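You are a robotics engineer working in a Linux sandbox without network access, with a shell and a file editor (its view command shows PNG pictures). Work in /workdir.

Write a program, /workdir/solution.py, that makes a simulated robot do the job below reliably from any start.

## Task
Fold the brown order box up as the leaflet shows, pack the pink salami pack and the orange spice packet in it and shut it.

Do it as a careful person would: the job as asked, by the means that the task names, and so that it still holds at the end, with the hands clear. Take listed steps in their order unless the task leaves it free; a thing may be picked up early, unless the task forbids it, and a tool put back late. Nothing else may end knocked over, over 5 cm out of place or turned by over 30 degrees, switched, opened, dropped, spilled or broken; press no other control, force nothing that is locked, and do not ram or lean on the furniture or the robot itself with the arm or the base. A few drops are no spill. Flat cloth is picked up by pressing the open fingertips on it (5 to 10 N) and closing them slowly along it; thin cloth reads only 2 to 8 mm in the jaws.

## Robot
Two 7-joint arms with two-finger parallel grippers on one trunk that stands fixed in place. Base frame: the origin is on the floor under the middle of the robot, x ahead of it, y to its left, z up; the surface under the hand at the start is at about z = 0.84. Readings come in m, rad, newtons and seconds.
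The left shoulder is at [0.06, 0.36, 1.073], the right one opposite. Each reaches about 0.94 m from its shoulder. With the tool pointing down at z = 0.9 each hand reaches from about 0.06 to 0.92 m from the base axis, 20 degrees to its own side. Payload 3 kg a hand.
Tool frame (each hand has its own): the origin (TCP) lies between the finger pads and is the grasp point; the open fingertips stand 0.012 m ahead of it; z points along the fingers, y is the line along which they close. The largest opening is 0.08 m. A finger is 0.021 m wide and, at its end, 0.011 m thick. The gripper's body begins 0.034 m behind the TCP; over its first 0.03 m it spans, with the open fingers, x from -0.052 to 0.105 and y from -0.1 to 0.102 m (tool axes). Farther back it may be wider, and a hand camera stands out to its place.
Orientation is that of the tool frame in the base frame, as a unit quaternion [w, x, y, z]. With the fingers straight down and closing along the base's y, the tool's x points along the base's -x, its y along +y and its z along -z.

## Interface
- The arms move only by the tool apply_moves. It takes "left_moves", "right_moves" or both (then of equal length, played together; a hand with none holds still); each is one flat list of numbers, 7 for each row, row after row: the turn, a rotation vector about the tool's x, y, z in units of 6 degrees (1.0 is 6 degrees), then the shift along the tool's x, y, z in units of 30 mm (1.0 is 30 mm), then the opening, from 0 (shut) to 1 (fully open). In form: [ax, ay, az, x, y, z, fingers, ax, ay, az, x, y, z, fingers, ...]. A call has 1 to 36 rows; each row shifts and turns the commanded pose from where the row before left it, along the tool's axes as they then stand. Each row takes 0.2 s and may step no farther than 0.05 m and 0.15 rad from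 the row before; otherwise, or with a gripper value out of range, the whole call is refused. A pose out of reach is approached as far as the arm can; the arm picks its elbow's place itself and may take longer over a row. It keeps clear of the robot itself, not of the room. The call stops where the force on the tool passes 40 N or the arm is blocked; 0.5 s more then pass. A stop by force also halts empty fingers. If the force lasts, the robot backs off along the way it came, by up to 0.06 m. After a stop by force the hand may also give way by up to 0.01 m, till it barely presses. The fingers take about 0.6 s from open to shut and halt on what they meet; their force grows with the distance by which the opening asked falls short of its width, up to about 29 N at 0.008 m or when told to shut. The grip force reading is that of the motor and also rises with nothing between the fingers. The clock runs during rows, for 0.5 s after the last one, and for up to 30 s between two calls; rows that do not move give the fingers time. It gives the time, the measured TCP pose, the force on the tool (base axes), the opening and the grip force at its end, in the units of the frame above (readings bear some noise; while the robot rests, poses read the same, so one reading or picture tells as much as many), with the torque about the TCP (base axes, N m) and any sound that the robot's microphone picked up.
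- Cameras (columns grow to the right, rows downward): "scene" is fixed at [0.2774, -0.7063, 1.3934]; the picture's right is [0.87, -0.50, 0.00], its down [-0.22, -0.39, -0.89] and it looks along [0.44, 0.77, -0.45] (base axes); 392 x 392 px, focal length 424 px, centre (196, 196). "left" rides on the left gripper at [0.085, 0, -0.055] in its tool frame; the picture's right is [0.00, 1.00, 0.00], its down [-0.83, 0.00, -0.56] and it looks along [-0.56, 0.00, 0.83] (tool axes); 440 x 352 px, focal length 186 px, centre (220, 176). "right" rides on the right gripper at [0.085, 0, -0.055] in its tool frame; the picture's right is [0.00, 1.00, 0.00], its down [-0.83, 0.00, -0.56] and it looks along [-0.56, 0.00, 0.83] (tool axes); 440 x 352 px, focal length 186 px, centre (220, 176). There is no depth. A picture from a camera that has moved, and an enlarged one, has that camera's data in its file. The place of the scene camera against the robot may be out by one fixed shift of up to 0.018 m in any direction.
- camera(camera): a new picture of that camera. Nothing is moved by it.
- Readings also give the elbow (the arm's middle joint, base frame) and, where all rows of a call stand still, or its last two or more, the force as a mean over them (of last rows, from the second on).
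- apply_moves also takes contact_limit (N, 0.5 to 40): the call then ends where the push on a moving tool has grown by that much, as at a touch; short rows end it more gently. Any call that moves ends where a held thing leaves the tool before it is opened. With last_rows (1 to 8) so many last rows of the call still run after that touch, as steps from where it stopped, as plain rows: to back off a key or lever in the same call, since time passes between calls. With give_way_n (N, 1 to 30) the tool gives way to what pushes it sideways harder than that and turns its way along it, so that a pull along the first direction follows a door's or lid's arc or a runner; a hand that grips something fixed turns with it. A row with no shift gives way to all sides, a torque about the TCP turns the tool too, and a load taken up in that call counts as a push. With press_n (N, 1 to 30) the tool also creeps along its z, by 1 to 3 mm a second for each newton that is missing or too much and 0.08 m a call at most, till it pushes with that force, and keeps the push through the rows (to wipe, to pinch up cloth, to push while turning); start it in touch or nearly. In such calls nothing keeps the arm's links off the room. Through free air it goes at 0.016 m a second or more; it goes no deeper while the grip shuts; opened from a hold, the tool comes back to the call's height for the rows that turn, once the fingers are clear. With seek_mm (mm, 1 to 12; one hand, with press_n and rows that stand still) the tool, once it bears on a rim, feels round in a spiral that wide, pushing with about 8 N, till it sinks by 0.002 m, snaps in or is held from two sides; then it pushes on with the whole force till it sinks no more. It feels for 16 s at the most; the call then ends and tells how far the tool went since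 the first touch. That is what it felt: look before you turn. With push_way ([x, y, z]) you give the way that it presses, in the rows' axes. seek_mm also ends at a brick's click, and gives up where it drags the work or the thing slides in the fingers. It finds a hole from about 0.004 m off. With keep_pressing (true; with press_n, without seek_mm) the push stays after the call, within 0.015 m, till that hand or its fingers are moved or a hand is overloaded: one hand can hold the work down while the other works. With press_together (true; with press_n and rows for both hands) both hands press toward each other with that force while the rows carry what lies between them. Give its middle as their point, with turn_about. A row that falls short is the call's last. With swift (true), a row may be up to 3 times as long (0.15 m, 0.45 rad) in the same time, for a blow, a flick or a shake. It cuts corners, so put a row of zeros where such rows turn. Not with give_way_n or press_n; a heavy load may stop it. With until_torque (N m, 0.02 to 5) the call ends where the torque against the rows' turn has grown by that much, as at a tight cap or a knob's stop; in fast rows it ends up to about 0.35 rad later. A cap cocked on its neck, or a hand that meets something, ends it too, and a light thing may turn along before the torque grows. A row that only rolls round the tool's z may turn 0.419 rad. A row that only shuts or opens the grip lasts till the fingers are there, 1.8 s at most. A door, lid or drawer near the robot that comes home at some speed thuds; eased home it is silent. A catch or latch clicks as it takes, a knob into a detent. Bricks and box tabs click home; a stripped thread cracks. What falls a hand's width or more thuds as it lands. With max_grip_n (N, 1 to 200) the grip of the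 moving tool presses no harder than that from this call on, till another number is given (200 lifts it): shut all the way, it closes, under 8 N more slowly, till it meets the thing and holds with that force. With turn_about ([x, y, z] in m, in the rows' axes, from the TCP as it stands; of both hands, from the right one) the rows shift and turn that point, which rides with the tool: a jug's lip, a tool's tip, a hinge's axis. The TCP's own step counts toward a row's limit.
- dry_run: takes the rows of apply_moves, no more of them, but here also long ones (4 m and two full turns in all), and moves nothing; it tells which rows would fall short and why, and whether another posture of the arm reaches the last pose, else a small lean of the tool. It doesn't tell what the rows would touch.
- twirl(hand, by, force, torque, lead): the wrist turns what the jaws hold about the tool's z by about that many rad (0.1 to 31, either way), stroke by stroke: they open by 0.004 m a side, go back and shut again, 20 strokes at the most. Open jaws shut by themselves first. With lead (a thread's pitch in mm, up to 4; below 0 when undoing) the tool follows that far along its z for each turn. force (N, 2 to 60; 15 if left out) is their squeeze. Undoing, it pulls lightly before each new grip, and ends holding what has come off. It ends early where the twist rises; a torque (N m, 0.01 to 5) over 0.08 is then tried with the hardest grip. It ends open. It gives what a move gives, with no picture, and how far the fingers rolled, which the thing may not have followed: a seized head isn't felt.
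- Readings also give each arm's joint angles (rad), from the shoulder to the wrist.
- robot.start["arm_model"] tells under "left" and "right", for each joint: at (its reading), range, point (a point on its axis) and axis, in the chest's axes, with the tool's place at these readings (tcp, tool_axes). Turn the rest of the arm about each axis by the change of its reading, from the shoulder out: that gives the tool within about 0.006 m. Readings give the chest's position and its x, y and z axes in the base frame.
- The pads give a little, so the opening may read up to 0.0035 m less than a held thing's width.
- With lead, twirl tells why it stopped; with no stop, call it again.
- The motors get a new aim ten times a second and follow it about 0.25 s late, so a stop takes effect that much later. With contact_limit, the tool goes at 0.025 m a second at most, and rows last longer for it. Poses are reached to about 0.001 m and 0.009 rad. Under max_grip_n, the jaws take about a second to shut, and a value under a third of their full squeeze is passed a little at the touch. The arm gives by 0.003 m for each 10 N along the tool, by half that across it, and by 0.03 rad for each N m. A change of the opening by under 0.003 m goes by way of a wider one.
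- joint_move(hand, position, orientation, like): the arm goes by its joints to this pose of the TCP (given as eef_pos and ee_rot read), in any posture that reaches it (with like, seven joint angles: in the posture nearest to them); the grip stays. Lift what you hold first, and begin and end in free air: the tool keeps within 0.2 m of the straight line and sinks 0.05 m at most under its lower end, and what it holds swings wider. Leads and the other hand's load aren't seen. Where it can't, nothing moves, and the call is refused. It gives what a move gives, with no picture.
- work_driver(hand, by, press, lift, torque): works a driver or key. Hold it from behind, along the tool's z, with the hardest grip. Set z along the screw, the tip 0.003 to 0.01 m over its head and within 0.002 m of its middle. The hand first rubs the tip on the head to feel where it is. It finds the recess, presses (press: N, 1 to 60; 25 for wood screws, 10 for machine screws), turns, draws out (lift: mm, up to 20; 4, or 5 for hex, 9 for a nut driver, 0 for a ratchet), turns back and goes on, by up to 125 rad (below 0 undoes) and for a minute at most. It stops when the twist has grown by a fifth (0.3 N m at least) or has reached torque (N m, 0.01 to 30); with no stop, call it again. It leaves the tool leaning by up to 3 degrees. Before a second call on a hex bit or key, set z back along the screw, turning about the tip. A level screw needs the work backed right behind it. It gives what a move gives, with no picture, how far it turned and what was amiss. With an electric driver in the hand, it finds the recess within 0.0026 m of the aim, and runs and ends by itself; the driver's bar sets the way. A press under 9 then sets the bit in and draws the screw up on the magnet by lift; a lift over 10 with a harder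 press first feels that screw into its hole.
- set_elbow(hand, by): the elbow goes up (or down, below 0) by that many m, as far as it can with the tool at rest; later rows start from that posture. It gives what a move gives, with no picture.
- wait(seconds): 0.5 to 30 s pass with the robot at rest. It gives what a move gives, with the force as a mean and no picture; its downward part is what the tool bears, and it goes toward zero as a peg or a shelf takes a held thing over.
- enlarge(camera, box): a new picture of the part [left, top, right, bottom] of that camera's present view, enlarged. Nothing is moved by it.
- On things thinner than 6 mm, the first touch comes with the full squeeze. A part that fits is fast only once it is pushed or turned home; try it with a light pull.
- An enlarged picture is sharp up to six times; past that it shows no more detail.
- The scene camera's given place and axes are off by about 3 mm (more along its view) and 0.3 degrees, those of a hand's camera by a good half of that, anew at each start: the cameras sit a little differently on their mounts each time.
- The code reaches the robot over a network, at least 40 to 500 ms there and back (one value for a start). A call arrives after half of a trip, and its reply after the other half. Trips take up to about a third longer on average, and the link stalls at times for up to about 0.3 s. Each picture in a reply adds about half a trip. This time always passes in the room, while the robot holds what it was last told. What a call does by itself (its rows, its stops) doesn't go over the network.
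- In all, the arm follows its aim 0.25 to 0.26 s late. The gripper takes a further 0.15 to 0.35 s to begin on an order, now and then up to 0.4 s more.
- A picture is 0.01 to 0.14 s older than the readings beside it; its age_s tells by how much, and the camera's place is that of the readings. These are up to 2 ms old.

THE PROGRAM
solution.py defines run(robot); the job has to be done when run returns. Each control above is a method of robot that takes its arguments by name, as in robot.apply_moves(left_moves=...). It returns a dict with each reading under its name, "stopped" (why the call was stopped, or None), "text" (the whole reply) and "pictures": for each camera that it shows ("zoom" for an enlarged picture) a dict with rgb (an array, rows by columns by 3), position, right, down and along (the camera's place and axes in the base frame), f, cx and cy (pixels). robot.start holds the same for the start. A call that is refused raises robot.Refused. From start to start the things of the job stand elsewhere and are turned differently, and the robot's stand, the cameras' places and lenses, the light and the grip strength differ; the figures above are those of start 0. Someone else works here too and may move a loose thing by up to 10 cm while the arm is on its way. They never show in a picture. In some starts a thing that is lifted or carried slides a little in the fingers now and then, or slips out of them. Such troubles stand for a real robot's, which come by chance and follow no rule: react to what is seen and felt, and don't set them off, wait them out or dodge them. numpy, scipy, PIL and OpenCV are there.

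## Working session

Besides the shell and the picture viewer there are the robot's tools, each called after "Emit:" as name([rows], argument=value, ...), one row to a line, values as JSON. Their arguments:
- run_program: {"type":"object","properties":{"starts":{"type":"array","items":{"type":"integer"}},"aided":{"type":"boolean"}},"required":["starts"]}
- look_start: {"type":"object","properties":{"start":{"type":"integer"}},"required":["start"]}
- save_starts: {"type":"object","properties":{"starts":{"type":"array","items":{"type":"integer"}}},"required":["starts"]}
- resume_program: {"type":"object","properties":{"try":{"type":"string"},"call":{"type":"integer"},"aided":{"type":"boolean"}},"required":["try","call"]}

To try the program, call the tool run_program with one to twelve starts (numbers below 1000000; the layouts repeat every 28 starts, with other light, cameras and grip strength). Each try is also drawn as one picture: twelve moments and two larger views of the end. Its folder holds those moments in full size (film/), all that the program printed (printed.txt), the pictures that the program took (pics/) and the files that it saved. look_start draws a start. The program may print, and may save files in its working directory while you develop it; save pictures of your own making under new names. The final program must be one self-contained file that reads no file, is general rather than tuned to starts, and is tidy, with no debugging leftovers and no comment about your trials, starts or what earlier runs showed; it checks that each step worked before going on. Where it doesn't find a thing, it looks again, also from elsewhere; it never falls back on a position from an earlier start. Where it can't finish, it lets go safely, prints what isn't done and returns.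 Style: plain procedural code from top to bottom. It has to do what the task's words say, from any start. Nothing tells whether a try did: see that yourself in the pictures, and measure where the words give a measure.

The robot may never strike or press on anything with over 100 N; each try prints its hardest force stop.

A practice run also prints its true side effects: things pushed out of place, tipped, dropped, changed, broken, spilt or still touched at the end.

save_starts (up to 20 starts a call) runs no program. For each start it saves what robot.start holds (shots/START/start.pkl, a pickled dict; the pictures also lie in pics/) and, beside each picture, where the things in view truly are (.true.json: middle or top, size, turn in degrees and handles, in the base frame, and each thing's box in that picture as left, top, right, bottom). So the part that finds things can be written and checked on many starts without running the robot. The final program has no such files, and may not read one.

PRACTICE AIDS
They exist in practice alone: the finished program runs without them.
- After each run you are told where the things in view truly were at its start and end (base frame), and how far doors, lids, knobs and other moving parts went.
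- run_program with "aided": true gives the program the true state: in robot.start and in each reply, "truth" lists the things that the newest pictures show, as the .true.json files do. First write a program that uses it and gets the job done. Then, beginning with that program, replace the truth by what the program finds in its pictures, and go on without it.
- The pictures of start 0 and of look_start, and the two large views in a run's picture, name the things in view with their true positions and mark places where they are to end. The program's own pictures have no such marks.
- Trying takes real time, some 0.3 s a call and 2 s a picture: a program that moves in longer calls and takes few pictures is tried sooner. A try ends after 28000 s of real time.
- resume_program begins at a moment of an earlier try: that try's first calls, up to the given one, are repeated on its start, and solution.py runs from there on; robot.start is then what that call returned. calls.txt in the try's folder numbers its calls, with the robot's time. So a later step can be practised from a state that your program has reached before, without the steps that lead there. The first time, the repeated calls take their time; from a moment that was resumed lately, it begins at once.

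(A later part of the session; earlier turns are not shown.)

```bash
cd /workdir; for r in 044 046 049; do echo == $r; sed -E 's/t=[0-9.None]+//;s/tilt 0//;s/  +/ /g' runs/${r}_start14/log.txt | cut -c1-190; done; sed -n '/^def main/,$p' runs/049_start14/solution.py
```

```text
== 044
start L tip[-249.4 9.9 254.3] F[ 0.7 0.6 -0.4] w56.2 R tip[ 62. -48.3 39.6] F[ 0.4 -2.8 6.3] w2.3 | BW=64 FW=88 LBE=-1 L=3 RBE=-1 | box [0.2 0.2 2. ] yaw -90.0 
hold left L tip[-130. 0.7 6.8] F[-2.3 -6.1 20.2] w64.4 | BW=62 FW=87 LBE=-1 LWT=1 RBE=-1 | box [0.2 1.2 2. ] yaw -90.0 
 q left [-0.27, 0.31, 0.29, 2.31, 0.62, 0.63, -2.09] elbow [0.23, 0.38, 1.35]
released R tip[ 61.2 -88.8 66.6] F[-0.4 0.8 0.3] w40.4 | BW=62 FW=48 LBE=-1 LFE=1 LWT=1 RBE=-1 | box [0.2 2.2 2. ] yaw -90.0 
 q right [0.26, 0.47, 0.69, 2.04, -1.24, 0.74, 0.24] elbow [0]
before R tip[ 23.5 -107.1 38.1] F[-0.9 -0.4 -0.3] w0.2 | BW=62 FW=48 LBE=-1 LFE=1 LWT=1 L=3 | box [0.2 2.2 2. ] yaw -90.0 
 q right [0.33, 0.65, 0.64, 1.78, -0.48, 0.88, 1.2] elbow [0]
 100 R tip[ 24. -49.1 49.2] F[-0.1 -3. 1.1] w0.2 | BW=62 FW=96 LBE=-1 LFE=-6 LWT=1 RBE=-1 | box [0.2 4.2 1. ] yaw -89.0 
 130 R tip[ 24. -24.8 40.6] F[-0.1 -2.3 1.2] w0.2 | BW=62 FW=127 LBE=-1 LFE=-14 LWT=1 L=3 RBE=-1 | box [0.2 4.2 1. ] yaw -89.0 
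 140 R tip[ 23.5 -18.3 35. ] F[ 1.1 -3.2 4.4] w0.2 | BW=62 FW=137 LBE=-1 LFE=-16 LWT=1 L=3 RBE=-1 RFE=-2 | box [0.2 4.2 1. ] yaw -89.0 
 150 R tip[ 23.2 -14.8 32.7] F[ 5.2 -7.4 11.1] w0.2 | BW=62 FW=140 LBE=-1 LFE=-17 LWT=1 L=3 RBE=-1 RFE=-7 ROW=1 | box [0.2 6.2 1. ] yaw -89.0 
 158 R tip[ 22.8 -11.3 31.5] F[ 8.3 -12.3 21.9] w0.2 | BW=62 FW=142 LBE=-1 LFE=-17 LWT=1 L=3 RBE=-1 RFE=-11 ROW=1 | box [0.2 8.2 1. ] yaw -88.0 
 166 R tip[22.9 -8.1 27.5] F[ 7.1 -11.3 25.3] w0.2 | BW=62 FW=148 LBE=-1 LFE=-23 LWT=1 L=3 RBE=-1 RFE=-22 ROW=1 | box [0.2 8.2 1. ] yaw -88.0 
 130 R tip[ 24.2 -24.1 39.7] F[ 0.5 -1.2 1. ] w0.2 | BW=62 FW=124 LBE=-1 LFE=-13 LWT=1 L=3 RBE=-1 RFE=-10 ROW=1 | box [0.2 8.2 2. ] yaw -88.0 
 80 R tip[ 23.5 -64.5 49.7] F[ 0.2 -0.6 1.1] w0.2 | BW=62 FW=84 LBE=-1 LFE=-11 LWT=1 RBE=-1 RFE=-10 ROW=1 | box [0.2 8.2 2. ] yaw -88.0 
 !! ['right hand out of reach, approached as far as the arm can: row 3 (row 3: the arm would meet the other arm; sho']
off L tip[-130.6 3.3 6.6] F[-0.7 -1. 23.3] w64.4 R tip[ 23.4 -77.9 87.4] F[ 0.9 -0.8 0.1] w0.2 | BW=62 FW=84 LBE=-1 LFE=-11 LWT=1 L=3 RBE=-1 RFE=-10 ROW=1 | box [0.2 8.2 2. ] yaw -88.0 
== 046
start L tip[-129.7 -0.7 7. ] F[-1.2 0.6 24.8] w64.2 R tip[ 22.1 -88. 87.8] F[-0.1 -0.8 1.1] w0.0 | BW=62 FW=84 LBE=-1 LFE=-10 LWT=1 L=3 RBE=-1 RFE=-10 ROW=1 | box [0. 0.4 2. ] yaw -88.0 
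pinch L tip[-54.7 -54. 31.7] F[0.1 0.5 0.6] w2.8 R tip[171.7 -88. 108.3] F[-0.2 0. -0.1] w0.0 | BW=61 FW=85 LBE=-1 LFE=-8 LWT=1 RFE=-10 | box [ 3.8 -5.7 2. ] yaw -89.0 
 q left [-0.16, 0.14, 0.35, 2.49, 1.0, 0.54, -2.26] elbow [0]
held L tip[-58.4 -47.1 31.5] F[ 1.1 -3. 11.8] w2.8 R tip[167.9 -83.9 108.5] F[-0.1 0. 0.1] w0.0 | BW=61 FW=88 LBE=-1 LFE=-8 LWT=1 RFE=-10 | box [-0. -0.4 2. ] yaw -88.0 
at ear R tip[168.7 115.3 33.7] F[-0.9 -0.1 -0.1] w79.8 | BW=61 FW=88 LBE=-1 LFE=-8 LWT=1 RBE=-1 | box [0. 0.6 2. ] yaw -88.0 
 q right [-0.08, 0.78, 0.61, 1.78, -0.65, 0.29, 0.06] elbow [0]
 corner 0 R tip[160.2 106.8 34.4] F[ 3.1 -0. 1.2] w79.3 | BW=61 FW=88 LBE=-1 LFE=-8 LWT=1 RBE=1 | box [0. 0.6 1. ] yaw -88.0 
 corner 12 R tip[161. 87.1 39.1] F[ 0.6 0.1 -0.2] w79.5 | BW=74 FW=88 LBE=-1 LFE=-8 LWT=1 RBE=14 | box [0. 0.6 2. ] yaw -88.0 
 corner 30 R tip[166.9 62.9 42.3] F[ 0.4 0.7 -0.4] w79.6 | BW=76 FW=88 LBE=-1 LFE=-8 LWT=1 RBE=30 RFE=-10 | box [0. 0.6 2. ] yaw -88.0 
 corner 55 R tip[163.4 38.6 46.6] F[ 1.2 0.2 -0.1] w79.5 | BW=71 FW=89 LBE=-1 LFE=-8 LWT=1 RBE=50 RFE=-10 | box [0. 0.6 2. ] yaw -88.0 tilt 1
 stroke 92 R tip[138.3 45.8 45. ] F[ 1.6 -0.4 3.2] w64.2 | BW=51 FW=88 LBE=-1 LFE=-8 LWT=1 RBE=77 RFE=-10 | box [-0.9 1.6 1. ] yaw -88.0 
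 stroke 75 R tip[121.4 49. 44.6] F[ 0.6 -0.2 1.8] w64.3 | BW=47 FW=88 LBE=-1 LFE=-8 LWT=1 RBE=106 RFE=-10 | box [-0.9 1.6 1. ] yaw -88.0 
 stroke 60 R tip[105.8 50.2 43.7] F[ 1.3 0.5 -0.7] w64.3 | BW=50 FW=88 LBE=-1 LFE=-8 LWT=1 RBE=139 RFE=-10 | box [-0.9 1.6 2. ] yaw -88.0 
 stroke 92 R tip[138.1 50.8 45.2] F[ 0.1 -0.7 1.3] w64.2 | BW=44 FW=88 LBE=-1 LFE=-8 LWT=1 RBE=84 RFE=-10 | box [-0.9 1.6 1. ] yaw -88.0 
 q right [0.3, 0.44, 0.35, 1.87, -0.47, 0.69, 0.92] elbow [0.25, -0.27, 1.32]
at front ear R tip[140.5 -69. 36.7] F[-0.1 0.4 -0.1] w48.5 | BW=50 FW=88 LBE=-1 LFE=-8 LWT=1 RBE=70 RFE=-10 | box [-0.4 -0.4 2. ] yaw -88.0 
 front 102 R tip[139.8 -29.3 36.4] F[ 1.4 -1. 0.5] w48.1 | BW=51 FW=88 LBE=-1 LFE=-8 LWT=1 RBE=70 RFE=73 | box [-1.3 1.6 2. ] yaw -87.0 
 front 62 R tip[ 99.8 -28. 36.4] F[0.3 0.6 1.6] w48.6 | BW=51 FW=88 LBE=-1 LFE=-8 LWT=1 RBE=70 RFE=163 | box [-0.4 -0.4 2. ] yaw -89.0 
 front 92 R tip[130.5 -28.8 36.3] F[ 0.4 -0.2 0.1] w48.4 | BW=51 FW=88 LBE=-1 LFE=-8 LWT=1 RBE=70 RFE=97 | box [-0.4 0.6 2. ] yaw -89.0 
ears done L tip[-59.3 -46.8 31.4] F[-1.9 0.2 10.2] w2.8 R tip[168. -22.5 69.7] F[-0.4 0. -1.3] w48.4 | BW=51 FW=88 LBE=-1 LFE=-8 LWT=1 RBE=70 RFE=84 | box [-0.4 0.6 2. ] yaw -88.0 
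 q right [0.21, 0.43, 0.45, 1.93, -0.26, 0.83, 0.76] elbow [0]
 err [-0.4 0.1 0.5] [-0.1 -0. -0.2]
 err [-0.3 -0.6 -0.4] [-0.1 -0. 0.4]
 err [0.4 0.2 0.8] [ 0.5 0.1 -0.1]
edge 223.2 L tip[-58.2 -47.1 31.3] F[ 0. 0.3 12.7] w2.8 R tip[237.2 -24.3 -0.1] F[ 0.3 -0.6 -0.7] w0.0 | BW=51 FW=88 LBE=-1 LFE=-8 LWT=1 RFE=84 | box [0.4 0.4 2. ] yaw -88.0 
 12 R tip[218.1 -23.4 19. ] F[-0.2 1.3 0.6] w0.0 | BW=51 FW=88 LBE=-1 LFE=-8 LWT=1 RFE=84 RIW=1 ROW=1 RWT=1 | box [0.4 0.4 2. ] yaw -88.0 
 28 R tip[199.5 -23.9 34.9] F[0.2 0.5 0.7] w0.0 | BW=51 FW=88 LBE=-1 LFE=-8 LWT=1 RBE=70 RFE=84 RIW=1 ROW=1 RWT=1 | box [0.4 0.4 2. ] yaw -88.0 
 45 R tip[178.3 -24. 43.6] F[-0.4 -0.8 -0.2] w0.0 | BW=51 FW=88 LBE=-1 LFE=-8 LWT=1 RBE=70 RFE=84 RIW=1 ROW=1 RWT=1 | box [0.4 0.4 2. ] yaw -88.0 
let go R tip[206.6 -24.6 22.3] F[1.2 0.2 0.6] w0.0 | BW=51 FW=88 LBE=-1 LFE=-8 LWT=1 RBE=70 RFE=84 RIW=1 ROW=1 RWT=1 | box [0.4 0.4 2. ] yaw -88.0 
behind R tip[175.9 -22.5 20.9] F[-0.6 0. -0.3] w79.5 | BW=51 FW=88 LBE=-1 LFE=-8 LWT=1 RBE=70 RFE=84 RIW=1 RWT=1 | box [0.4 0.4 2. ] yaw -88.0 
 40 R tip[142.8 -21.5 78.9] F[-0.8 0.7 -0.1] w79.5 | BW=51 FW=88 LBE=-1 LFE=-8 LWT=1 RBE=70 RFE=84 RIW=1 RWT=1 | box [0.4 0.4 2. ] yaw -88.0 
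 90 R tip[ 65.7 -21.7 118.3] F[0.2 0.2 0.1] w40.1 | BW=51 FW=88 LBE=-1 LFE=-8 LWT=1 RBE=70 RFE=84 RWT=1 | box [0.4 0.4 2. ] yaw -88.0 
 130 R tip[ 38.7 -21.6 106.5] F[ 0.8 -0.8 0.6] w40.1 | BW=51 FW=88 LBE=-1 LFE=-8 LWT=1 L=3 RBE=70 RFE=84 | box [0.4 0.4 2. ] yaw -88.0 
 170 R tip[ 21.5 -22.5 79. ] F[0.6 0.4 0.1] w40.1 | BW=51 FW=88 LBE=-1 LFE=-8 LWT=1 L=3 RBE=70 RFE=84 | box [0.4 0.4 2. ] yaw -88.0 
let go R tip[140.7 -22.3 106.9] F[-0. -0.1 -0.1] w40.1 | BW=51 FW=88 LBE=-1 LFE=-8 LWT=1 RBE=70 RFE=84 RIW=1 RWT=1 | box [0.4 0.4 2. ] yaw -88.0 
 roll R tip[ 76.4 -15.2 51.8] F[-0.5 0.1 0.3] w32.2 | BW=51 FW=88 LBE=-1 LFE=-8 LWT=1 RBE=70 RFE=84 RIW=1 RWT=1 | box [0.4 0.4 2. ] yaw -88.0 
 down R tip[ 79.6 -15.4 26.4] F[-0.5 0. -0.5] w24.1 | BW=51 FW=88 LBE=-1 LFE=-8 LWT=1 RBE=70 RFE=84 RIW=1 RWT=1 | box [0.4 0.4 2. ] yaw -88.0 
squeezed L tip[-59.3 -47.2 31.3] F[-1.8 0.2 11.1] w2.8 R tip[ 83.9 -15.2 26.6] F[-2.7 0.5 -0.1] w2.1 | BW=52 FW=88 LBE=-1 LFE=-8 LWT=1 RBE=70 RFE=90 RIW=1 RWT=1 | box [-0.6 0.4 2. ] yaw -88.
38.9
 q right [0.38, 0.61, 0.4, 1.8, -0.54, 0.69, 1.06] elbow [0]
== 049
start L tip[-193.3 59. 210.4] F[ 0.7 0.5 -0.4] w47.7 R tip[ 85.3 -18.4 96. ] F[-0.2 -0.8 1. ] w31.8 | BW=80 FW=85 LBE=-1 LFE=-8 L=-45 RBE=89 RIW=98 ROW=90 RWT=81 TF=-2 | box [ 0.1 -0.4 1. ] 
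pinch L tip[-193.6 59.2 210.3] F[ 0. -0.1 0. ] w47.7 R tip[ 50.7 -49.3 39.5] F[-0.2 0.1 0. ] w2.7 | BW=80 FW=85 LBE=-1 LFE=-8 L=-45 RBE=89 RIW=98 ROW=90 RWT=81 | box [0.1 0.6 2. ] yaw -89.0 
 q right [-0.05, 0.72, 0.82, 2.0, -0.46, 0.29, -0.65] elbow [0]
held L tip[-193.3 56.8 210.4] F[-0.2 -0. 0.2] w47.7 R tip[ 50.5 -48.3 39.6] F[ 0.5 -0.8 11.1] w2.7 | BW=80 FW=88 LBE=-1 LFE=-8 L=-45 RBE=89 RIW=98 ROW=90 RWT=81 | box [ 0.4 -0.4 2. ] yaw -89
at ear L tip[-168.2 103.6 36.9] F[-0.1 -0.2 -0.3] w80.0 | BW=80 FW=88 LBE=-1 LWT=1 RBE=89 RIW=98 ROW=90 RWT=81 | box [ 0.4 -0.4 2. ] yaw -89.0 
 q left [-0.22, 0.4, 0.22, 2.12, 0.42, 0.41, -1.15] elbow [0]
 corner 0 L tip[-159.8 94.3 36.8] F[ 0. 0. -0.1] w79.9 | BW=80 FW=88 LBE=1 LWT=1 RBE=89 RIW=98 ROW=90 RWT=81 | box [ 0.4 -0.4 2. ] yaw -89.0 
 corner 12 L tip[-161.2 79. 37.6] F[-0.8 1. 0.2] w79.4 | BW=80 FW=88 LBE=17 LFE=-8 LWT=1 RBE=89 RIW=98 ROW=90 RWT=81 | box [ 0.4 -0.4 2. ] yaw -89.0 
 corner 30 L tip[-166.3 53.7 37.5] F[-2. 0.9 0.6] w79.4 | BW=80 FW=88 LBE=35 LFE=-8 LWT=1 RBE=89 RIW=98 ROW=90 RWT=81 | box [ 0.4 -0.4 2. ] yaw -89.0 
 corner 55 L tip[-162. 24.8 39.3] F[-0.9 -0.1 -0.4] w79.8 | BW=80 FW=88 LBE=54 LFE=-8 LWT=1 RBE=89 RIW=98 ROW=90 RWT=81 | box [ 0.4 -0.4 2. ] yaw -89.0 
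 stroke 92 L tip[-137.9 28.3 37.6] F[-3.6 -3.9 3.2] w63.5 | BW=79 FW=88 LBE=73 LFE=-8 LWT=1 RBE=89 RIW=98 ROW=90 RWT=81 | box [3.5 4.5 1. ] yaw -92.0 
 stroke 75 L tip[-120.3 31.2 38.5] F[-2.6 -3.6 6.2] w63.5 | BW=79 FW=88 LBE=102 LFE=-8 LWT=1 RBE=90 RIW=98 ROW=90 RWT=81 | box [3.5 4.5 1. ] yaw -92.0 
 stroke 60 L tip[-105.3 32.4 36.2] F[-2. -0.5 0.7] w63.8 | BW=79 FW=88 LBE=143 LFE=-8 LWT=1 RBE=90 RIW=98 ROW=90 RWT=81 | box [2.4 2.6 1. ] yaw -91.0 
 stroke 92 L tip[-136.8 32.1 35.2] F[-0.5 -0.4 -0.8] w63.8 | BW=79 FW=88 LBE=92 LFE=-8 LWT=1 RBE=90 RIW=98 ROW=90 RWT=81 | box [1.4 2.6 2. ] yaw -90.0 
 q left [0.21, 0.1, -0.15, 2.34, 0.02, 0.56, 0.07] elbow [0.17, 0.35, 1.38]
at front ear L tip[-138.6 -68.4 36. ] F[ 0.2 -0. -0.4] w47.6 | BW=79 FW=88 LBE=73 LFE=-8 LWT=1 RBE=90 RIW=98 ROW=90 RWT=81 | box [-0.4 -0.6 2. ] yaw -89.0 
 front 102 L tip[-139. -28.7 36.1] F[-0.7 -1.6 0.2] w47.5 | BW=79 FW=88 LBE=73 LFE=76 LWT=1 RBE=90 RIW=98 ROW=90 RWT=81 | box [0.6 1.4 2. ] yaw -90.0 tilt 1
 front 62 L tip[-98.4 -27.5 36.8] F[-0.4 0.9 0.5] w47.6 | BW=79 FW=88 LBE=73 LFE=162 LWT=1 RBE=90 RIW=98 ROW=90 RWT=81 | box [-0.4 -0.6 2. ] yaw -89.0 tilt 1
 front 92 L tip[-129.6 -28.1 36.1] F[-1. -0.5 -0.5] w47.6 | BW=79 FW=88 LBE=73 LFE=106 LWT=1 RBE=90 RIW=98 ROW=90 RWT=81 | box [-0.4 -0.6 2. ] yaw -89.0 tilt 1
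ears done L tip[-167.7 -21.7 69.9] F[-0.5 -0.1 0.3] w47.7 R tip[ 50.1 -48.7 39.1] F[ 2.6 1.3 10.1] w2.7 | BW=79 FW=88 LBE=73 LFE=85 LWT=1 RBE=90 RIW=98 ROW=90 RWT=81 | box [-0.4 -0.6 2. ] ya
 q left [0.18, 0.09, -0.14, 2.39, 0.03, 0.66, 0.03] elbow [0]
 err [ 1.3 0.4 -0.4] [0.2 0. 0.1]
 err [-0.2 0.8 0.1] [0.2 0. 0.1]
 err [ 0. -0.6 0. ] [0.2 0. 0.1]
edge 211.5 L tip[-225.5 -23.7 1.5] F[-0.6 -0. 0.1] w0.3 | BW=79 FW=88 LBE=73 LFE=85 LWT=1 RBE=90 RIW=98 ROW=90 RWT=81 | box [-0.8 0.2 2. ] yaw -89.0 tilt 1
edge 210.4 L tip[-224.4 -23.9 1.9] F[-4.9 0.3 -0. ] w0.3 | BW=79 FW=88 LBE=73 LFE=85 LWT=1 RBE=90 RIW=98 ROW=90 RWT=81 | box [ 0.2 -0.8 2. ] yaw -89.0 
 12 L tip[-221.7 -23.7 19.8] F[-3.3 0.7 0.6] w0.3 | BW=79 FW=88 LBE=73 LFE=85 LIW=6 LOW=4 LWT=6 RBE=90 RIW=98 ROW=90 RWT=81 | box [1.2 0.2 2. ] yaw -89.0 
 28 L tip[-213.2 -23.7 40.7] F[-5.3 -0. 1.6] w0.3 | BW=79 FW=88 LBE=73 LFE=85 LIW=15 LOW=5 LWT=16 RBE=90 RIW=98 ROW=90 RWT=81 | box [ 1.2 -0.8 2. ] yaw -89.0 
 45 L tip[-199.7 -23.8 54.8] F[-2.2 -0.7 1.2] w0.3 | BW=79 FW=88 LBE=73 LFE=85 LIW=15 LOW=3 LWT=36 RBE=90 RIW=98 ROW=90 RWT=81 | box [ 1.2 -0.8 2. ] yaw -89.0 
let go L tip[-228.2 -24.3 33.5] F[-0.4 0.3 -0.3] w0.3 | BW=79 FW=88 LBE=73 LFE=85 LIW=1 LWT=14 RBE=90 RIW=98 ROW=90 RWT=81 | box [ 0.2 -0.8 2. ] yaw -89.0 
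behind L tip[-176.4 -22.2 20. ] F[-0.2 0.6 -0.2] w79.9 | BW=79 FW=88 LBE=73 LFE=85 LIW=1 LWT=14 RBE=90 RIW=98 ROW=90 RWT=81 | box [ 0.2 -0.8 2. ] yaw -89.0 
 40 L tip[-143.1 -21.8 77.6] F[-1.2 -0.5 0.4] w79.9 | BW=79 FW=88 LBE=73 LFE=85 LIW=11 LOW=15 LWT=33 RBE=90 RIW=98 ROW=90 RWT=81 | box [0.2 0.2 2. ] yaw -89.0 
 90 L tip[-64.8 -22.2 117.6] F[-1.3 0.6 -0.2] w40.5 | BW=79 FW=88 LBE=85 LFE=88 LIW=8 LOW=75 LWT=30 RBE=90 RIW=98 ROW=90 RWT=81 | box [ 0.2 -0.8 2. ] yaw -89.0 
 130 L tip[-37.8 -21.6 105.4] F[-0.5 0.4 1.6] w40.6 | BW=79 FW=88 LBE=90 LFE=90 LIW=10 LOW=90 LWT=34 L=-44 RBE=90 RIW=98 ROW=90 RWT=81 | box [ 0.2 -0.8 2. ] yaw -89.0 
 170 L tip[-22.4 -20.7 81.9] F[-6.4 -1.1 9.5] w40.0 | BW=79 FW=88 LBE=90 LFE=90 LIW=12 LOW=90 LWT=70 L=-44 RBE=90 RIW=98 ROW=90 RWT=81 | box [0.2 0.2 2. ] yaw -89.0 
let go L tip[-140.2 -21.7 107. ] F[ 0.4 -0.6 -0.4] w40.5 | BW=79 FW=88 LBE=75 LFE=85 LIW=2 LOW=46 LWT=33 RBE=90 RIW=98 ROW=90 RWT=81 | box [ 0.2 -0.8 2. ] yaw -89.0 
 roll L tip[-75.7 -4.3 52.1] F[-1.2 0.6 3.4] w32.0 | BW=79 FW=88 LBE=96 LFE=89 LIW=35 LOW=90 LWT=85 RBE=90 RIW=98 ROW=90 RWT=81 | box [ 0.2 -0.8 1. ] yaw -89.0 
 down L tip[-79.3 -4.8 25.2] F[ 1.2 -1.1 2.4] w22.0 | BW=79 FW=88 LBE=93 LFE=90 LIW=80 LOW=90 LWT=83 RBE=90 RIW=98 ROW=90 RWT=81 | box [ 0.2 -0.8 1. ] yaw -89.0 
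squeezed L tip[-84.5 -4.8 25.8] F[-0.3 0.1 3.5] w8.7 R tip[ 51.2 -48.3 39. ] F[ 3.1 -1.6 11.2] w2.7 | BW=79 FW=88 LBE=90 LFE=90 LIW=111 LOW=90 LWT=69 RBE=90 RIW=98 ROW=90 RWT=81 | box [ 0.2 
39.4
 q left [0.15, 0.25, 0.04, 2.31, -0.03, 0.58, 0.24] elbow [0]
eased L tip[-84.6 -4.9 25.8] F[-0.7 0.9 2.4] w9.0 | BW=79 FW=88 LBE=90 LFE=90 LIW=111 LOW=90 LWT=69 RBE=90 RIW=98 ROW=90 RWT=81 | box [ 0.2 -0.8 1. ] yaw -89.0 
press 12 L tip[-84.4 -4.3 23.8] F[-0.9 -1.3 10. ] w9.8 | BW=79 FW=88 LBE=90 LFE=90 LIW=104 LOW=90 LWT=77 RBE=90 RIW=98 ROW=90 RWT=81 | box [ 0.2 -0.8 1. ] yaw -89.0 
press 20 L tip[-84.7 -3.7 17.7] F[-1.4 -1.6 16.3] w9.8 | BW=79 FW=88 LBE=90 LFE=90 LIW=102 LOW=90 LWT=78 RBE=90 RIW=98 ROW=90 RWT=81 | box [ 0.2 -0.8 1. ] yaw -89.0 
 !! ['heard: click']
press 30 L tip[-84.4 -3.8 16.1] F[-2.9 -5.4 28.4] w9.8 | BW=79 FW=88 LBE=90 LFE=90 LIW=100 LOW=90 LWT=80 RBE=90 RIW=98 ROW=90 RWT=81 | box [ 0.2 -0.8 1. ] yaw -89.0 
def main(robot):
    look(robot); true_frame()
    S['left']['g']=.6; S['right']['g']=.4; show('start')
    front_hold(robot,1,'right',28,56)
    back_ear(robot,-1,'left',80,(20,20,14,8,8),88,36)
    look(robot); true_frame()
    front_ear(robot,-1,'left',88)
    look(robot); true_frame()
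    side_lift(robot,-1,'left')
    side_raise(robot,-1,'left')
    side_roll(robot,-1,'left',0,-5)
    click(robot,-1,'left')
```

```bash
cd /workdir; for r in 050 051; do echo == $r; sed -E 's/t=[0-9.None]+//;s/tilt 0//;s/[LR][BF]E=[0-9]+ //g;s/[LR](OW|IW|WT)=[0-9]+ //g;s/  +/ /g' runs/${r}_start14/log.txt | cut -c1-170; sed -n '/^def main/,$p' runs/${r}_start14/solution.py; done
```

```text
== 050
start L tip[-84.8 -3.2 16.5] F[-2.1 -5.3 29.1] w9.3 R tip[ 50.5 -48. 38.8] F[ 1.6 -0.5 12.1] w2.6 | BW=79 FW=88 | box [-0.2 -0.4 1. ] yaw -89.0 
R off L tip[-85.1 -3. 16.5] F[-1.6 -0.3 14.6] w8.8 R tip[ 78. -51.6 86.1] F[-0.5 0.7 -0.5] w31.9 | BW=80 FW=88 | box [-0.4 -0.4 1. ] yaw -89.0 
under R tip[111.4 70.9 62.7] F[ 0.6 -0.2 0.4] w79.9 | BW=80 FW=88 | box [-0.4 0.6 1. ] yaw -89.0 
 q right [-0.38, 1.07, 1.07, 1.76, -0.28, 0.46, -1.11] elbow [0]
upright R tip[107.5 46.7 101.7] F[ 2.1 1.3 -1.3] w24.0 | BW=80 FW=88 RLW=19 | box [ 0.6 -0.4 3. ] yaw -89.0 tilt 1
pinched R tip[104.4 56.7 102.1] F[1.3 0.9 0.2] w2.2 | FW=88 | box [ 0.6 -0.4 2. ] yaw -89.0 
 q right [-0.52, 1.2, 1.24, 1.86, -0.23, 0.36, -1.22] elbow [0]
 turned R tip[ 97.7 55.4 105.2] F[ 2.3 -1.5 0.6] w2.2 | BW=80 FW=88 RLW=40 | box [-0.4 0.6 2. ] yaw -89.0 
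 q right [-0.16, 0.71, 0.87, 1.99, 0.13, -0.02, -0.5] elbow [0]
 turned R tip[ 71.5 74.4 108.1] F[-0.2 -3.2 3.8] w2.3 | BW=80 FW=88 L=-42 RLW=100 TF=-1 | box [-0.4 1.6 1. ] yaw -88.0 
 q right [0.11, 1.15, 1.18, 1.1, -1.18, 1.52, 1.18] elbow [0]
open R tip[ 71.7 74.6 108.2] F[ 0.8 -0.7 0. ] w24.1 | BW=80 FW=88 L=-38 RLW=89 TF=-1 | box [-0.4 1.6 1. ] yaw -89.0 
 iron 35 100 R tip[ 59.4 77.2 113.5] F[ 2.9 -1.3 -0.6] w28.7 | BW=80 FW=88 L=-32 RLW=100 TF=-1 | box [-0.4 2.6 2. ] yaw -88.0 
 iron 25 120 R tip[ 50.4 88.3 110.3] F[ 7.3 -1.1 2.8] w27.8 | BW=80 FW=88 L=-40 RLW=119 TF=-1 | box [-1.3 4.6 2. ] yaw -87.0 tilt 1
 iron 15 140 R tip[ 41.8 100.1 101.6] F[14.2 3. 5.6] w31.1 | BW=80 FW=88 L=-51 RLW=131 TF=-1 | box [-3.3 5.7 1. ] yaw -85.0 
 iron 5 160 R tip[ 33.8 107.4 87.6] F[12.4 6.9 11.7] w31.3 | BW=80 FW=88 L=-65 RLW=164 TF=-1 | box [-3.3 3.7 2. ] yaw -86.0 
 iron 0 172 R tip[ 25.5 104.7 70.2] F[5.1 0.8 5.3] w28.2 | BW=80 FW=88 L=-89 RLW=172 TF=-1 | box [-1.3 3.6 1. ] yaw -87.0 
 iron -8 172 R tip[ 24.9 105.4 66.7] F[ 5.7 -0.1 9.8] w28.3 | BW=80 FW=88 L=-95 RLW=172 TF=-1 | box [-1.3 3.6 1. ] yaw -87.0 
 iron 10 150 R tip[ 30.4 100.5 87.4] F[ 0.6 -0.6 0.3] w28.2 | BW=80 FW=88 L=-66 RLW=164 TF=-1 | box [-0.4 1.6 1. ] yaw -88.0 
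 iron 25 120 R tip[ 47. 87.5 106.9] F[0.7 0.2 0.6] w28.2 | BW=80 FW=88 L=-55 RLW=124 TF=-1 | box [-0.4 1.6 1. ] yaw -88.0 
 iron 35 85 R tip[ 67.9 76.8 114.8] F[-0.2 0.5 0.1] w28.2 | BW=80 FW=88 L=-51 RLW=98 TF=-1 | box [-0.4 1.6 1. ] yaw -88.0 
 q right [-0.26, 1.16, 1.31, 1.55, -1.29, 0.96, 1.27] elbow [0]
wing done L tip[-85.2 -3. 16.1] F[-2.9 -0.3 14. ] w8.9 R tip[146.3 45.4 194.9] F[-1.6 0. 0.2] w28.2 | BW=80 FW=88 L=-51 RLW=98 | box [-0.4 1.6 1. ] yaw -88.0 
def main(robot):
    look(robot); true_frame()
    S['left']['g']=0; S['right']['g']=0; show('start')
    play(robot,left=[meas('left')]*3,max_grip_n=200); press(robot,'left',15)
    C['right']=meas('right'); go(robot,'right',shift('right',0,0,0)); grip(robot,'right',.4); go(robot,'right',back_off(here('right'),60)); look(robot); true_frame(); show('R off')
    lid_wing(robot,1,'right',80,35)
== 051
start L tip[-85. -2.4 16.4] F[-2.2 -1.5 15.1] w8.7 R tip[147.5 41.8 194.8] F[-0.1 -0.8 1. ] w28.0 | BW=80 FW=88 L=-51 TF=-1 | box [0. 0.4 1. ] yaw -88.0 
top hold R tip[ 87.6 -15.1 63.9] F[ 1.1 -1.8 14.6] w40.0 | BW=80 FW=88 RLW=98 | box [0. 0.4 1. ] yaw -88.0 
 q right [-0.55, 1.45, 1.42, 1.88, -1.28, 0.8, -0.39] elbow [0]
under L tip[-111.9 72.9 58.4] F[-0.4 0.7 0.7] w79.9 | BW=80 FW=88 RLW=98 | box [0. 0.4 2. ] yaw -88.0 
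 q left [-0.12, 0.43, 0.04, 1.99, 0.94, 1.02, -2.26] elbow [0]
upright L tip[-103.5 53.2 99. ] F[-1.5 0.8 0. ] w32.6 | FW=88 LLW=23 L=-19 RLW=98 | box [0. 0.4 5. ] yaw -88.0 tilt 2
pinched L tip[-104. 64.5 99.2] F[-1.2 0.6 -0.1] w2.3 | FW=88 L=-2 RLW=98 | box [-1. 0.4 5. ] yaw -88.0 tilt 2
 q left [-0.16, 0.43, 0.04, 1.9, 0.92, 1.28, -2.05] elbow [0]
 turned L tip[-98.1 73. 99.7] F[-1.7 -2.8 -0.5] w2.3 | FW=88 LLW=36 L=-33 RLW=98 | box [-0.8 4.4 3. ] yaw -90.0 tilt 1
 q left [-0.01, 0.37, -0.04, 1.94, 0.8, 1.1, -1.17] elbow [0]
 turned L tip[-75.9 58.3 107.2] F[ 1.6 -2.1 -2. ] w2.4 | FW=88 LLW=90 L=-27 RLW=98 | box [-1.8 4.5 3. ] yaw -90.0 tilt 1
 q left [0.46, 0.16, -0.27, 2.28, -0.08, 0.41, 0.29] elbow [0]
open L tip[-76.7 59. 109. ] F[ 0.8 -1.4 -1.6] w12.6 | FW=88 LLW=83 L=-27 RLW=98 | box [-1.8 4.5 4. ] yaw -90.0 tilt 1
 iron 48 90 L tip[-66.4 64.7 114.2] F[-0.6 0.8 0. ] w24.5 | BW=80 FW=88 LLW=87 L=-34 RLW=98 | box [-1.8 4.5 4. ] yaw -90.0 tilt 2
 iron 40 105 L tip[-42.1 70.9 118. ] F[-2. -1.7 0. ] w55.9 | BW=80 FW=88 LLW=101 L=-38 RLW=98 | box [-1.8 4.5 5. ] yaw -90.0 tilt 2
 iron 28 125 L tip[-30.8 83.1 113.3] F[-1.3 -0.8 0.6] w56.0 | BW=80 FW=88 LLW=125 L=-47 RLW=98 TF=-1 | box [-2.7 7.5 5. ] yaw -92.0 tilt 3
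 iron 15 145 L tip[-18.1 95. 99.9] F[-1.1 -0.2 0.9] w55.9 | BW=80 FW=88 LLW=165 L=-51 RLW=98 | box [-3.7 9.5 4. ] yaw -93.0 tilt 2
 iron 5 165 L tip[-13.1 102.4 82.6] F[-5.9 1.4 7.1] w56.0 | BW=80 FW=88 LLW=172 L=-69 RLW=98 TF=-1 | box [-2.6 11.5 1. ] yaw -95.0 
 iron 0 172 L tip[-12.3 104. 74.4] F[-4.5 1.9 7.6] w55.6 | BW=80 FW=88 LLW=172 L=-92 RLW=98 TF=-1 | box [-2.6 11.5 1. ] yaw -95.0 
 iron 12 150 L tip[-17.8 97.2 92.7] F[ 0.1 -0.7 0.6] w55.6 | BW=80 FW=88 LLW=155 L=-60 RLW=98 | box [-2.6 11.5 2. ] yaw -95.0 
 iron 25 120 L tip[-33.7 84.7 111.6] F[-0.9 -1.1 0.1] w55.7 | BW=80 FW=88 LLW=114 L=-46 RLW=98 TF=-1 | box [-2.6 11.5 2. ] yaw -95.0 
 iron 32 85 L tip[-54.4 76.7 118.3] F[-0.3 -0.9 1.1] w55.5 | BW=80 FW=88 LLW=97 L=-46 RLW=98 | box [-2.6 11.5 2. ] yaw -95.0 
 q left [0.3, 0.2, -0.11, 2.19, 0.57, 0.48, -0.2] elbow [0]
wing done L tip[-134.2 47.3 198.3] F[-0.3 -0.9 0.5] w55.5 R tip[ 87.8 -13.9 61.9] F[ 0.7 -0.7 19. ] w39.9 | BW=80 FW=88 LLW=97 L=-46 RLW=98 | box [-2.6 11.5 1. ] yaw -95.
behind L tip[ -6.2 173.4 104. ] F[-0.1 -0.8 -0.3] w47.7 | BW=80 FW=88 LLW=97 L=-57 RLW=98 TF=-1 | box [0. 0. 2.] yaw -95.0 
 q left [0.26, 0.68, -0.04, 1.39, 0.22, 1.06, -1.55] elbow [0]
raised L tip[ -6.4 55.7 174.2] F[ 0.9 0.2 -0.1] w24.1 | BW=91 FW=88 LLW=97 L=-10 RLW=98 TF=1 | box [ 0.1 -1. 2. ] yaw -94.0 
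pinched L tip[ -6.6 63.2 176.3] F[ 0.1 -0.2 0.3] w2.1 | BW=91 FW=88 LLW=97 L=-11 RLW=98 TF=8 | box [0. 0. 2.] yaw -95.0 
folded L tip[ -7.5 129.3 109. ] F[0.9 3. 3.2] w2.1 | BW=83 FW=88 LLW=97 L=-67 RLW=98 TF=100 | box [0. 0. 1.] yaw -95.0 
 q left [0.26, 0.38, 0.02, 2.02, 0.27, 0.28, -1.66] elbow [0]
open L tip[ -7.7 128.8 111.4] F[-0.2 1. 2.1] w12.6 | BW=82 FW=88 LLW=97 L=-58 RLW=98 TF=87 | box [0. 0. 1.] yaw -95.0 
 iron 15 100 L tip[ -9.3 114.5 106.7] F[0.7 3.6 3.3] w32.9 | BW=84 FW=88 LLW=97 L=-61 RLW=98 TF=86 | box [-0.9 -1.1 1. ] yaw -94.0 
 iron 10 115 L tip[-10.5 84.9 99.9] F[-0.7 7. 4. ] w80.0 | BW=91 FW=88 LLW=97 L=-72 RLW=98 TF=83 | box [-0.6 -4.1 1. ] yaw -93.0 
 iron 3 135 L tip[-13.6 77.5 91.1] F[-7. 7.6 4.9] w80.0 | BW=91 FW=88 LLW=97 L=-81 RLW=98 TF=111 | box [ 0.8 -9. 1. ] yaw -91.0 
 iron -4 155 L tip[-16.9 73.8 76.1] F[-11. 17.1 4.5] w80.1 | BW=91 FW=88 LLW=97 L=-91 RLW=98 TF=116 | box [ 2.2 -13.9 1. ] yaw -89.0 
 iron -10 172 L tip[-18.3 70.8 65.5] F[-12.8 24.6 14.3] w80.1 | BW=91 FW=88 LLW=97 L=-98 RLW=98 TF=116 | box [ 2.6 -17.8 1. ] yaw -88.0 
 iron 3 150 L tip[-13.8 70. 77.9] F[-5.6 5.8 2.7] w80.0 | BW=91 FW=88 LLW=97 L=-88 RLW=98 TF=116 | box [ 2.5 -16.8 1. ] yaw -88.0 
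 iron 15 120 L tip[ -9.5 73.8 104.3] F[-0.7 0.5 0.6] w80.0 | BW=91 FW=88 LLW=97 L=-71 RLW=98 TF=81 | box [ 1.3 -14.9 1. ] yaw -88.0 
 iron 25 90 L tip[ -9.8 80.6 124.3] F[ 0.1 -0.1 -0.2] w80.0 | BW=91 FW=88 LLW=97 L=-58 RLW=98 TF=63 | box [ 1.3 -14.9 1. ] yaw -88.0 
 iron 28 75 L tip[ -9.3 85.6 137.6] F[0. 0. 0.6] w80.0 | BW=91 FW=88 LLW=97 L=-52 RLW=98 TF=63 | box [ 1.3 -14.9 1. ] yaw -88.0 
 q left [0.24, 0.32, 0.01, 1.89, 0.2, 0.83, -1.55] elbow [0]
tuck done L tip[ -9.6 94.7 182.1] F[-0.4 0.4 -0.8] w80.0 R tip[ 92.9 -16.9 61.1] F[ 2.6 -4.7 16.9] w40.0 | BW=91 FW=88 LLW=97 L=-52 RLW=98 TF=63 | box [ 1.3 -14.9 1. ] ya
behind L tip[-10.7 156.8 94.9] F[ 2.1 5.9 11.8] w0.0 | BW=91 FW=88 LLW=97 L=-65 RLW=98 TF=116 | box [ 0.3 -0.2 1. ] yaw -88.0 
 q left [0.22, 0.56, -0.03, 1.6, 0.22, 0.97, -1.46] elbow [0]
 shut 60 L tip[ -9.4 110.6 130.5] F[-0.3 0.7 0.3] w0.0 | BW=91 FW=88 LLW=97 L=-27 RLW=98 TF=90 | box [ 0.3 -0.2 1. ] yaw -88.0 
 shut 90 L tip[ -8.7 64.6 137.3] F[-0.3 0.9 0.2] w0.0 | BW=91 FW=88 LLW=97 L=1 RLW=98 TF=67 | box [ 0.3 -0.2 1. ] yaw -88.0 
 shut 105 L tip[ -9.7 42.6 131.1] F[-0.5 -0.2 -0.8] w0.0 | BW=91 FW=88 LLW=97 L=16 RLW=98 TF=67 | box [ 0.3 -0.2 2. ] yaw -88.0 
 shut 115 L tip[ -9.4 29.9 125.2] F[-0.2 0. -0.6] w0.0 | BW=91 FW=88 LLW=97 L=25 RLW=98 TF=67 | box [ 0.3 -0.2 1. ] yaw -88.0 
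 shut 125 L tip[ -9.7 18.4 117.7] F[-1.1 1.5 -0.5] w0.0 | BW=91 FW=88 LLW=97 L=35 RLW=98 TF=67 | box [0.3 0.8 1. ] yaw -88.0 
 shut 133 L tip[ -9.7 9.6 111.6] F[-0.5 2.1 0.3] w0.0 | BW=91 FW=88 LLW=97 L=44 RLW=98 TF=67 | box [ 0.3 -0.2 1. ] yaw -88.0 
 shut 140 L tip[ -9.4 2.3 105.1] F[-1. 0.9 1. ] w0.0 | BW=91 FW=88 LLW=97 L=52 TF=67 | box [ 0.3 -0.2 1. ] yaw -88.0 
 shut 146 L tip[-9.5 -2.9 98.5] F[1.1 2. 1.6] w0.0 | BW=91 FW=88 LLW=97 L=59 TF=67 | box [-0.7 -0.2 1. ] yaw -88.0 
 shut 152 L tip[-10.3 -8. 92.8] F[0.1 1.5 0.8] w0.0 | BW=91 FW=88 LLW=97 L=66 TF=67 | box [-0.7 -0.2 1. ] yaw -88.0 
 shut 160 L tip[ -9.7 -13.6 83.1] F[-0.8 1.3 1.1] w0.0 | BW=91 FW=88 LLW=97 L=74 TF=67 | box [-0.7 -0.2 1. ] yaw -88.0 
 shut 170 L tip[ -9.9 -16.6 72.4] F[-0.5 2.3 4.2] w0.0 | BW=91 FW=88 LLW=97 L=83 TF=54 | box [-0.7 -0.2 1. ] yaw -88.0 
 shut 177 L tip[ -9.9 -17.1 68.1] F[ 2. 3.1 13.3] w0.0 | BW=91 FW=91 LLW=97 L=86 TF=43 | box [-0.7 -0.2 1. ] yaw -88.0 
 shut 181 L tip[ -9.9 -17.1 67.8] F[ 0.5 2. 22. ] w0.0 | BW=91 FW=91 LLW=97 L=86 TF=40 | box [-0.7 -0.2 1. ] yaw -88.0 
lifted L tip[-10.1 -20.3 71.2] F[0.3 1.6 1.7] w0.0 | BW=91 FW=91 LLW=97 L=84 TF=54 | box [-0.7 -1.2 1. ] yaw -87.0 
lifted L tip[-10.2 -20.5 130.5] F[0.7 0.7 0.4] w0.0 | BW=91 FW=91 LLW=97 L=45 RLW=98 TF=54 | box [-0.7 -1.2 1. ] yaw -87.0 
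def main(robot):
    look(robot); true_frame()
    S['left']['g']=0; S['right']['g']=.35; show('start')
    C['left']=meas('left'); go(robot,'left',shift('left',0,0,0)); grip(robot,'left',.4); go(robot,'left',shift('left',0,0,70),shift('left',-90,0,120))
    top_hold(robot,1,'right')
    lid_wing(robot,-1,'left',80,30)
    look(robot); true_frame()
    lid_tuck(robot,'left',80,30)
    look(robot); true_frame()
    shut(robot,'left',80,30)
```

```bash
cd /workdir; sed -n '/^def main/,$p' runs/048_start14/solution.py; sed -n '/^def main/,$p' runs/047_start14/solution.py; cat runs/021_start14/log.txt | cut -c1-150; sed -n '/^def run/,$p' runs/021_start14/solution.py | tail -8; cat dev/chk.py; python3 dev/top.py 0 3 7 8 13 17 21 22 23 25 6 16
```

```text
def main(robot):
    look(robot); true_frame()
    S['left']['g']=.6; S['right']['g']=0; show('start')
    play(robot,right=[meas('right')]*3,max_grip_n=200); press(robot,'right',12); look(robot); show('grip')
    T=tool(180,lean=20); sy=ysign(T,[0,-1,0])
    Q=lambda a,r=125,g=.6:pose(-45,52+r*cs(a)[0],62+r*cs(a)[1]+2,T,g,(0,40*g*sy,12))
    go(robot,'left',Q(100),step=.01)
    for a0,a in ((100,80),(80,65),(65,50),(50,30),(30,10),(10,-5),(-5,30),(30,70)):
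        play(robot,left=[Q(t) for t in np.linspace(a0,a,7)]); look(robot); show('  %d'%a,['left'])
    go(robot,'left',shift('left',-150,-60,30)); look(robot); show('off')
    C['right']=meas('right'); go(robot,'right',shift('right',0,0,0)); grip(robot,'right',.4); go(robot,'right',shift('right',0,0,80)); look(robot); show('R off')
    zoom(robot,'scene',W(0,0,50))
def main(robot):
    look(robot); true_frame()
    S['left']['g']=0; S['right']['g']=.6; show('start')
    side_lift(robot,1,'right')
    side_raise(robot,1,'right')
    side_roll(robot,1,'right')
    back_up(robot,0)
    click(robot,1,'right')
blank [607.1 181.1] -86.0
  push (128, 160, -1, 0) 125 expect [593.6 220.3] -56
blank [587.5 229.6] -61.0
  push (-108, 179, 0.33, -0.94) 30 expect [575.1 206.6] -55
blank [574.6 207.9] -56.0
  push (40, 251, 0, -1) 12 expect [564.8 203.3] -58
blank [564.  203.4] -58.00000000000001
hold right t=33.4 R tip[45.3  8.4  7.1] F[ 1.3 -0.8 21.7] w0.3 |  | box [-0.5  0.3  1. ] yaw -58.0 tilt 0
table t=36.2 L tip[ 20.1 272.7   0.3] F[-0.9  0.9 -0.4] w0.0 stopped in row 5 (left hand): the force on the tool changed  |  | box [-0.5  0.3  1. ] ya
up t=36.9 L tip[ 20.6 273.3   0. ] F[ 0.1 -0.4  0. ] w0.0 |  | box [-0.5  0.3  1. ] yaw -58.0 tilt 0
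edge 202.1 t=39.0 L tip[ 19.9 262.5   0.4] F[-0.5 -0.   0.4] w0.0 stopped in row 8 (left hand): the force on the tool changed  |  | box [-0.1 -1.   1.
pushed t=41.3 L tip[ 20.4 260.5   1.4] F[-0.2  0.2  0.1] w0.0 R tip[45.2  8.1  7.6] F[-0.2 -0.2 -0. ] w0.3 |  | box [-0.7 -1.9  2. ] yaw -58.0 tilt 0
  2 t=43.7 L tip[ 20.4 260.6   8.3] F[-0.   0.1  0.1] w0.0 |  | box [-0.7 -1.9  2. ] yaw -58.0 tilt 0
  5 t=46.1 L tip[ 20.6 260.3  18. ] F[ 0.1  0.2 -0.2] w0.0 |  | box [-0.7 -1.9  2. ] yaw -58.0 tilt 0
  10 t=48.5 L tip[ 20.3 257.7  36.1] F[-0.2 -0.1  0.2] w0.0 |  | box [-0.7 -1.9  2. ] yaw -57.0 tilt 0
  16 t=51.0 L tip[ 20.7 253.4  56.5] F[-0.1 -0.   0.1] w0.0 |  | box [-0.7 -1.9  1. ] yaw -57.0 tilt 0
  24 t=53.4 L tip[ 20.6 243.4  81.2] F[-0.1 -0.1  0.2] w0.0 |  | box [-0.7 -1.9  1. ] yaw -57.0 tilt 0
  35 t=55.8 L tip[ 20.2 224.2 108.4] F[-0.  -0.2  0.1] w0.0 |  | box [-0.7 -1.9  1. ] yaw -57.0 tilt 0
  50 t=58.2 L tip[ 20.7 189.1 144.9] F[0.2 0.1 0. ] w0.0 |  | box [-0.7 -1.9  1. ] yaw -57.0 tilt 0
  70 t=60.6 L tip[ 21.2 128.  177.2] F[-0.   0.1 -0.1] w0.0 |  | box [-0.1 -1.   1. ] yaw -57.0 tilt 0
 t=None |  | box [-0.1 -1.   1. ] yaw -57.0 tilt 0
    go(robot,'left',P(213,z0+.6)); show('up',['left'])
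    go(robot,'left',P(198,z0+.6),contact_limit=2,step=0.002); Lm=L(S['left']['p']+S['left']['R']@np.array(off)/1000)[1]-46.4; show('edge %.1f'%Lm,['left'])
    d=2.5
    go(robot,'left',P(Lm-d,z0+.6),step=0.001); still(robot); show('pushed')
    a0=0
    for a in (2,5,10,16,24,35,50,70):
        play(robot,left=[P(Lm*cs(t)[0]-d,z0+.6+(Lm-min(14,max(0,t-20)))*cs(t)[1]) for t in np.linspace(a0,a,5)[1:]]); still(robot); show('  %d'%a,['left']); a0=a
    look(robot); show('',[])
from arm import *
exec(open('/workdir/dev/lib0.py').read())
import cv2
def poly(pts,step=4):
    pts=np.array(pts,float);lo,hi=pts.min(0),pts.max(0)
    g=np.stack(np.meshgrid(np.arange(lo[0],hi[0],step),np.arange(lo[1],hi[1],step)),-1).reshape(-1,2)
    g=[p for p in g if cv2.pointPolygonTest(pts.astype('f4'),tuple(p),False)>0]
    for a,b in zip(pts,np.roll(pts,-1,0)): g+=list(np.linspace(a,b,int(np.linalg.norm(b-a)/2)+2))
    g=np.array(g);return np.c_[g,np.full(len(g),1.5)]
rect=lambda u0,u1,v0,v1:[(u0,v0),(u1,v0),(u1,v1),(u0,v1)]
EAR=[(85,49.5),(124,49.5),(127.5,53),(127.5,88.5),(102,103.5),(85,104.5)]
WING=[(77,109),(90,112),(100,117),(110,125),(120,136),(128,147),(128,172),(77,190)]
PAN={'base':(None,None,None,poly(rect(-88,88,-46,46))),
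 'FW':('base',(0,-46.4),(-1,0),poly(rect(-85,85,-107.5,-46.4))),'BW':('base',(0,46.4),(1,0),poly(rect(-85,85,46.4,107.3))),
 'LID':('BW',(0,107.3),(1,0),poly(rect(-77,77,107.3,197))),'TF':('LID',(0,197),(1,0),poly([(-72,197),(72,197),(72,232),(66,245),(52,251),(-52,251),(-66,245),(-72,232)]))}
for n,s_ in (('L',-1),('R',1)):
    m=lambda P,t=1:poly([(s_*u,t*v) for u,v in P])
    PAN[n+'FE']=('FW',(s_*84.9,0),(0,-s_),m(EAR,-1));PAN[n+'BE']=('BW',(s_*84.9,0),(0,-s_),m(EAR));PAN[n+'LW']=('LID',(s_*77,0),(0,-s_),m(WING))
    PAN[n+'OW']=('base',(s_*88.3,0),(0,-s_),m(rect(88.3,149.3,-48,48)));PAN[n+'WT']=(n+'OW',(s_*149.3,0),(0,-s_),m(rect(149.3,156.1,-44,44)));PAN[n+'IW']=(n+'WT',(s_*156.1,0),(0,-s_),m(rect(156.1,216,-43,43)))
def card(A):
    T={};out={}
    for n,(par,pv,ax,P) in PAN.items():
        if par is None: R,t=np.eye(3),np.zeros(3)
        else:
            r=Rot.from_rotvec(np.r_[ax,0]*np.radians(A.get(n,0))).as_matrix();p=np.r_[pv,1.5];R0,t0=T[par];R,t=R0@r,t0+R0@(p-r@p)
        T[n]=(R,t);out[n]=P@R.T+t
    return out
def parts(g):
    w=g*40;o={'body':(-22,22,-102,102,46,120),'bulge':(-31,31,-35,35,70,120),'block':(-52,-30,-25,25,52,95),'cam':(72,110,-15,15,60,97),'stalk':(30,80,-5,5,78,110),'wrist':(-44,44,-44,44,120,280)}
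    for s_,n in ((1,'+'),(-1,'-')):
        f=lambda a,b:tuple(sorted((s_*(w+a),s_*(w+b))))
        o['pad'+n]=(-9,9,*f(0,14),0,19);o['mid'+n]=(-10,10,*f(8,21),19,31);o['up'+n]=(-10,10,*f(13,26),31,46)
    return o
def local(P,ps):
    q=(P-L(ps[0]))@(B['R'].T@ps[1]);return np.c_[q[:,:2],12-q[:,2]]
def bdist(q,b):
    b=np.array(b).reshape(3,2);d=np.maximum(b[:,0]-q,q-b[:,1]);return (np.linalg.norm(np.maximum(d,0),axis=1)+np.minimum(d.max(1),0)).min()
def surf(ps):
    o={}
    for n,b in parts(ps[2]).items():
        g=np.stack(np.meshgrid(*[np.linspace(b[2*i],b[2*i+1],int((b[2*i+1]-b[2*i])/9)+2) for i in range(3)]),-1).reshape(-1,3)
        o[n]=np.c_[g[:,:2],12-g[:,2]]@(B['R'].T@ps[1]).T+L(ps[0])
    return o
def near(ps,pts,lim=10,skip=()):
    out=[]
    for n,P in pts.items():
        q=local(P,ps)
        d=sorted((bdist(q,b),k) for k,b in parts(ps[2]).items())
        out+=[(round(x),k,n) for x,k in d[:2] if x<lim and n not in skip]
    return ' '.join(f'{k}/{n}={x}' for x,k,n in sorted(out)[:6])
Q={h:AM[h]['at'] for h in AM}
def check(tag,A,**H):
    s=tag+': ';pts=card(A)
    for h,ps in H.items():
        q=AM[h]['at'];p0,R0,_,_=fk(h,q)
        for b in line((p0,R0,0),ps,step=0.05,turn=0.2): q,e=ik(h,b[0],b[1],q,8)
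        q,e=ik(h,ps[0],ps[1],q);Q[h]=q
        low=min((P[:,2].min(),k) for k,P in surf(ps).items() if k[:3] not in('pad','mid'))
        s+=f"{h[0].upper()}[{'OK' if e<1e-3 else 'FAR%.0f'%(e*1000)} j4={q[3]:.2f} j6={q[5]:.2f} low {low[1]} {low[0]:.0f} | {near(ps,pts)}] "
    if len(H)==2: s+='arms %.0f hands %s'%(gap(Q['left'],Q['right'])[0],near(H['left'],surf(H['right']),30)[:40])
    print(s)
def frame(x,y,a): B['c']=np.array([x,y,.84]);B['R']=Rz(a)
```

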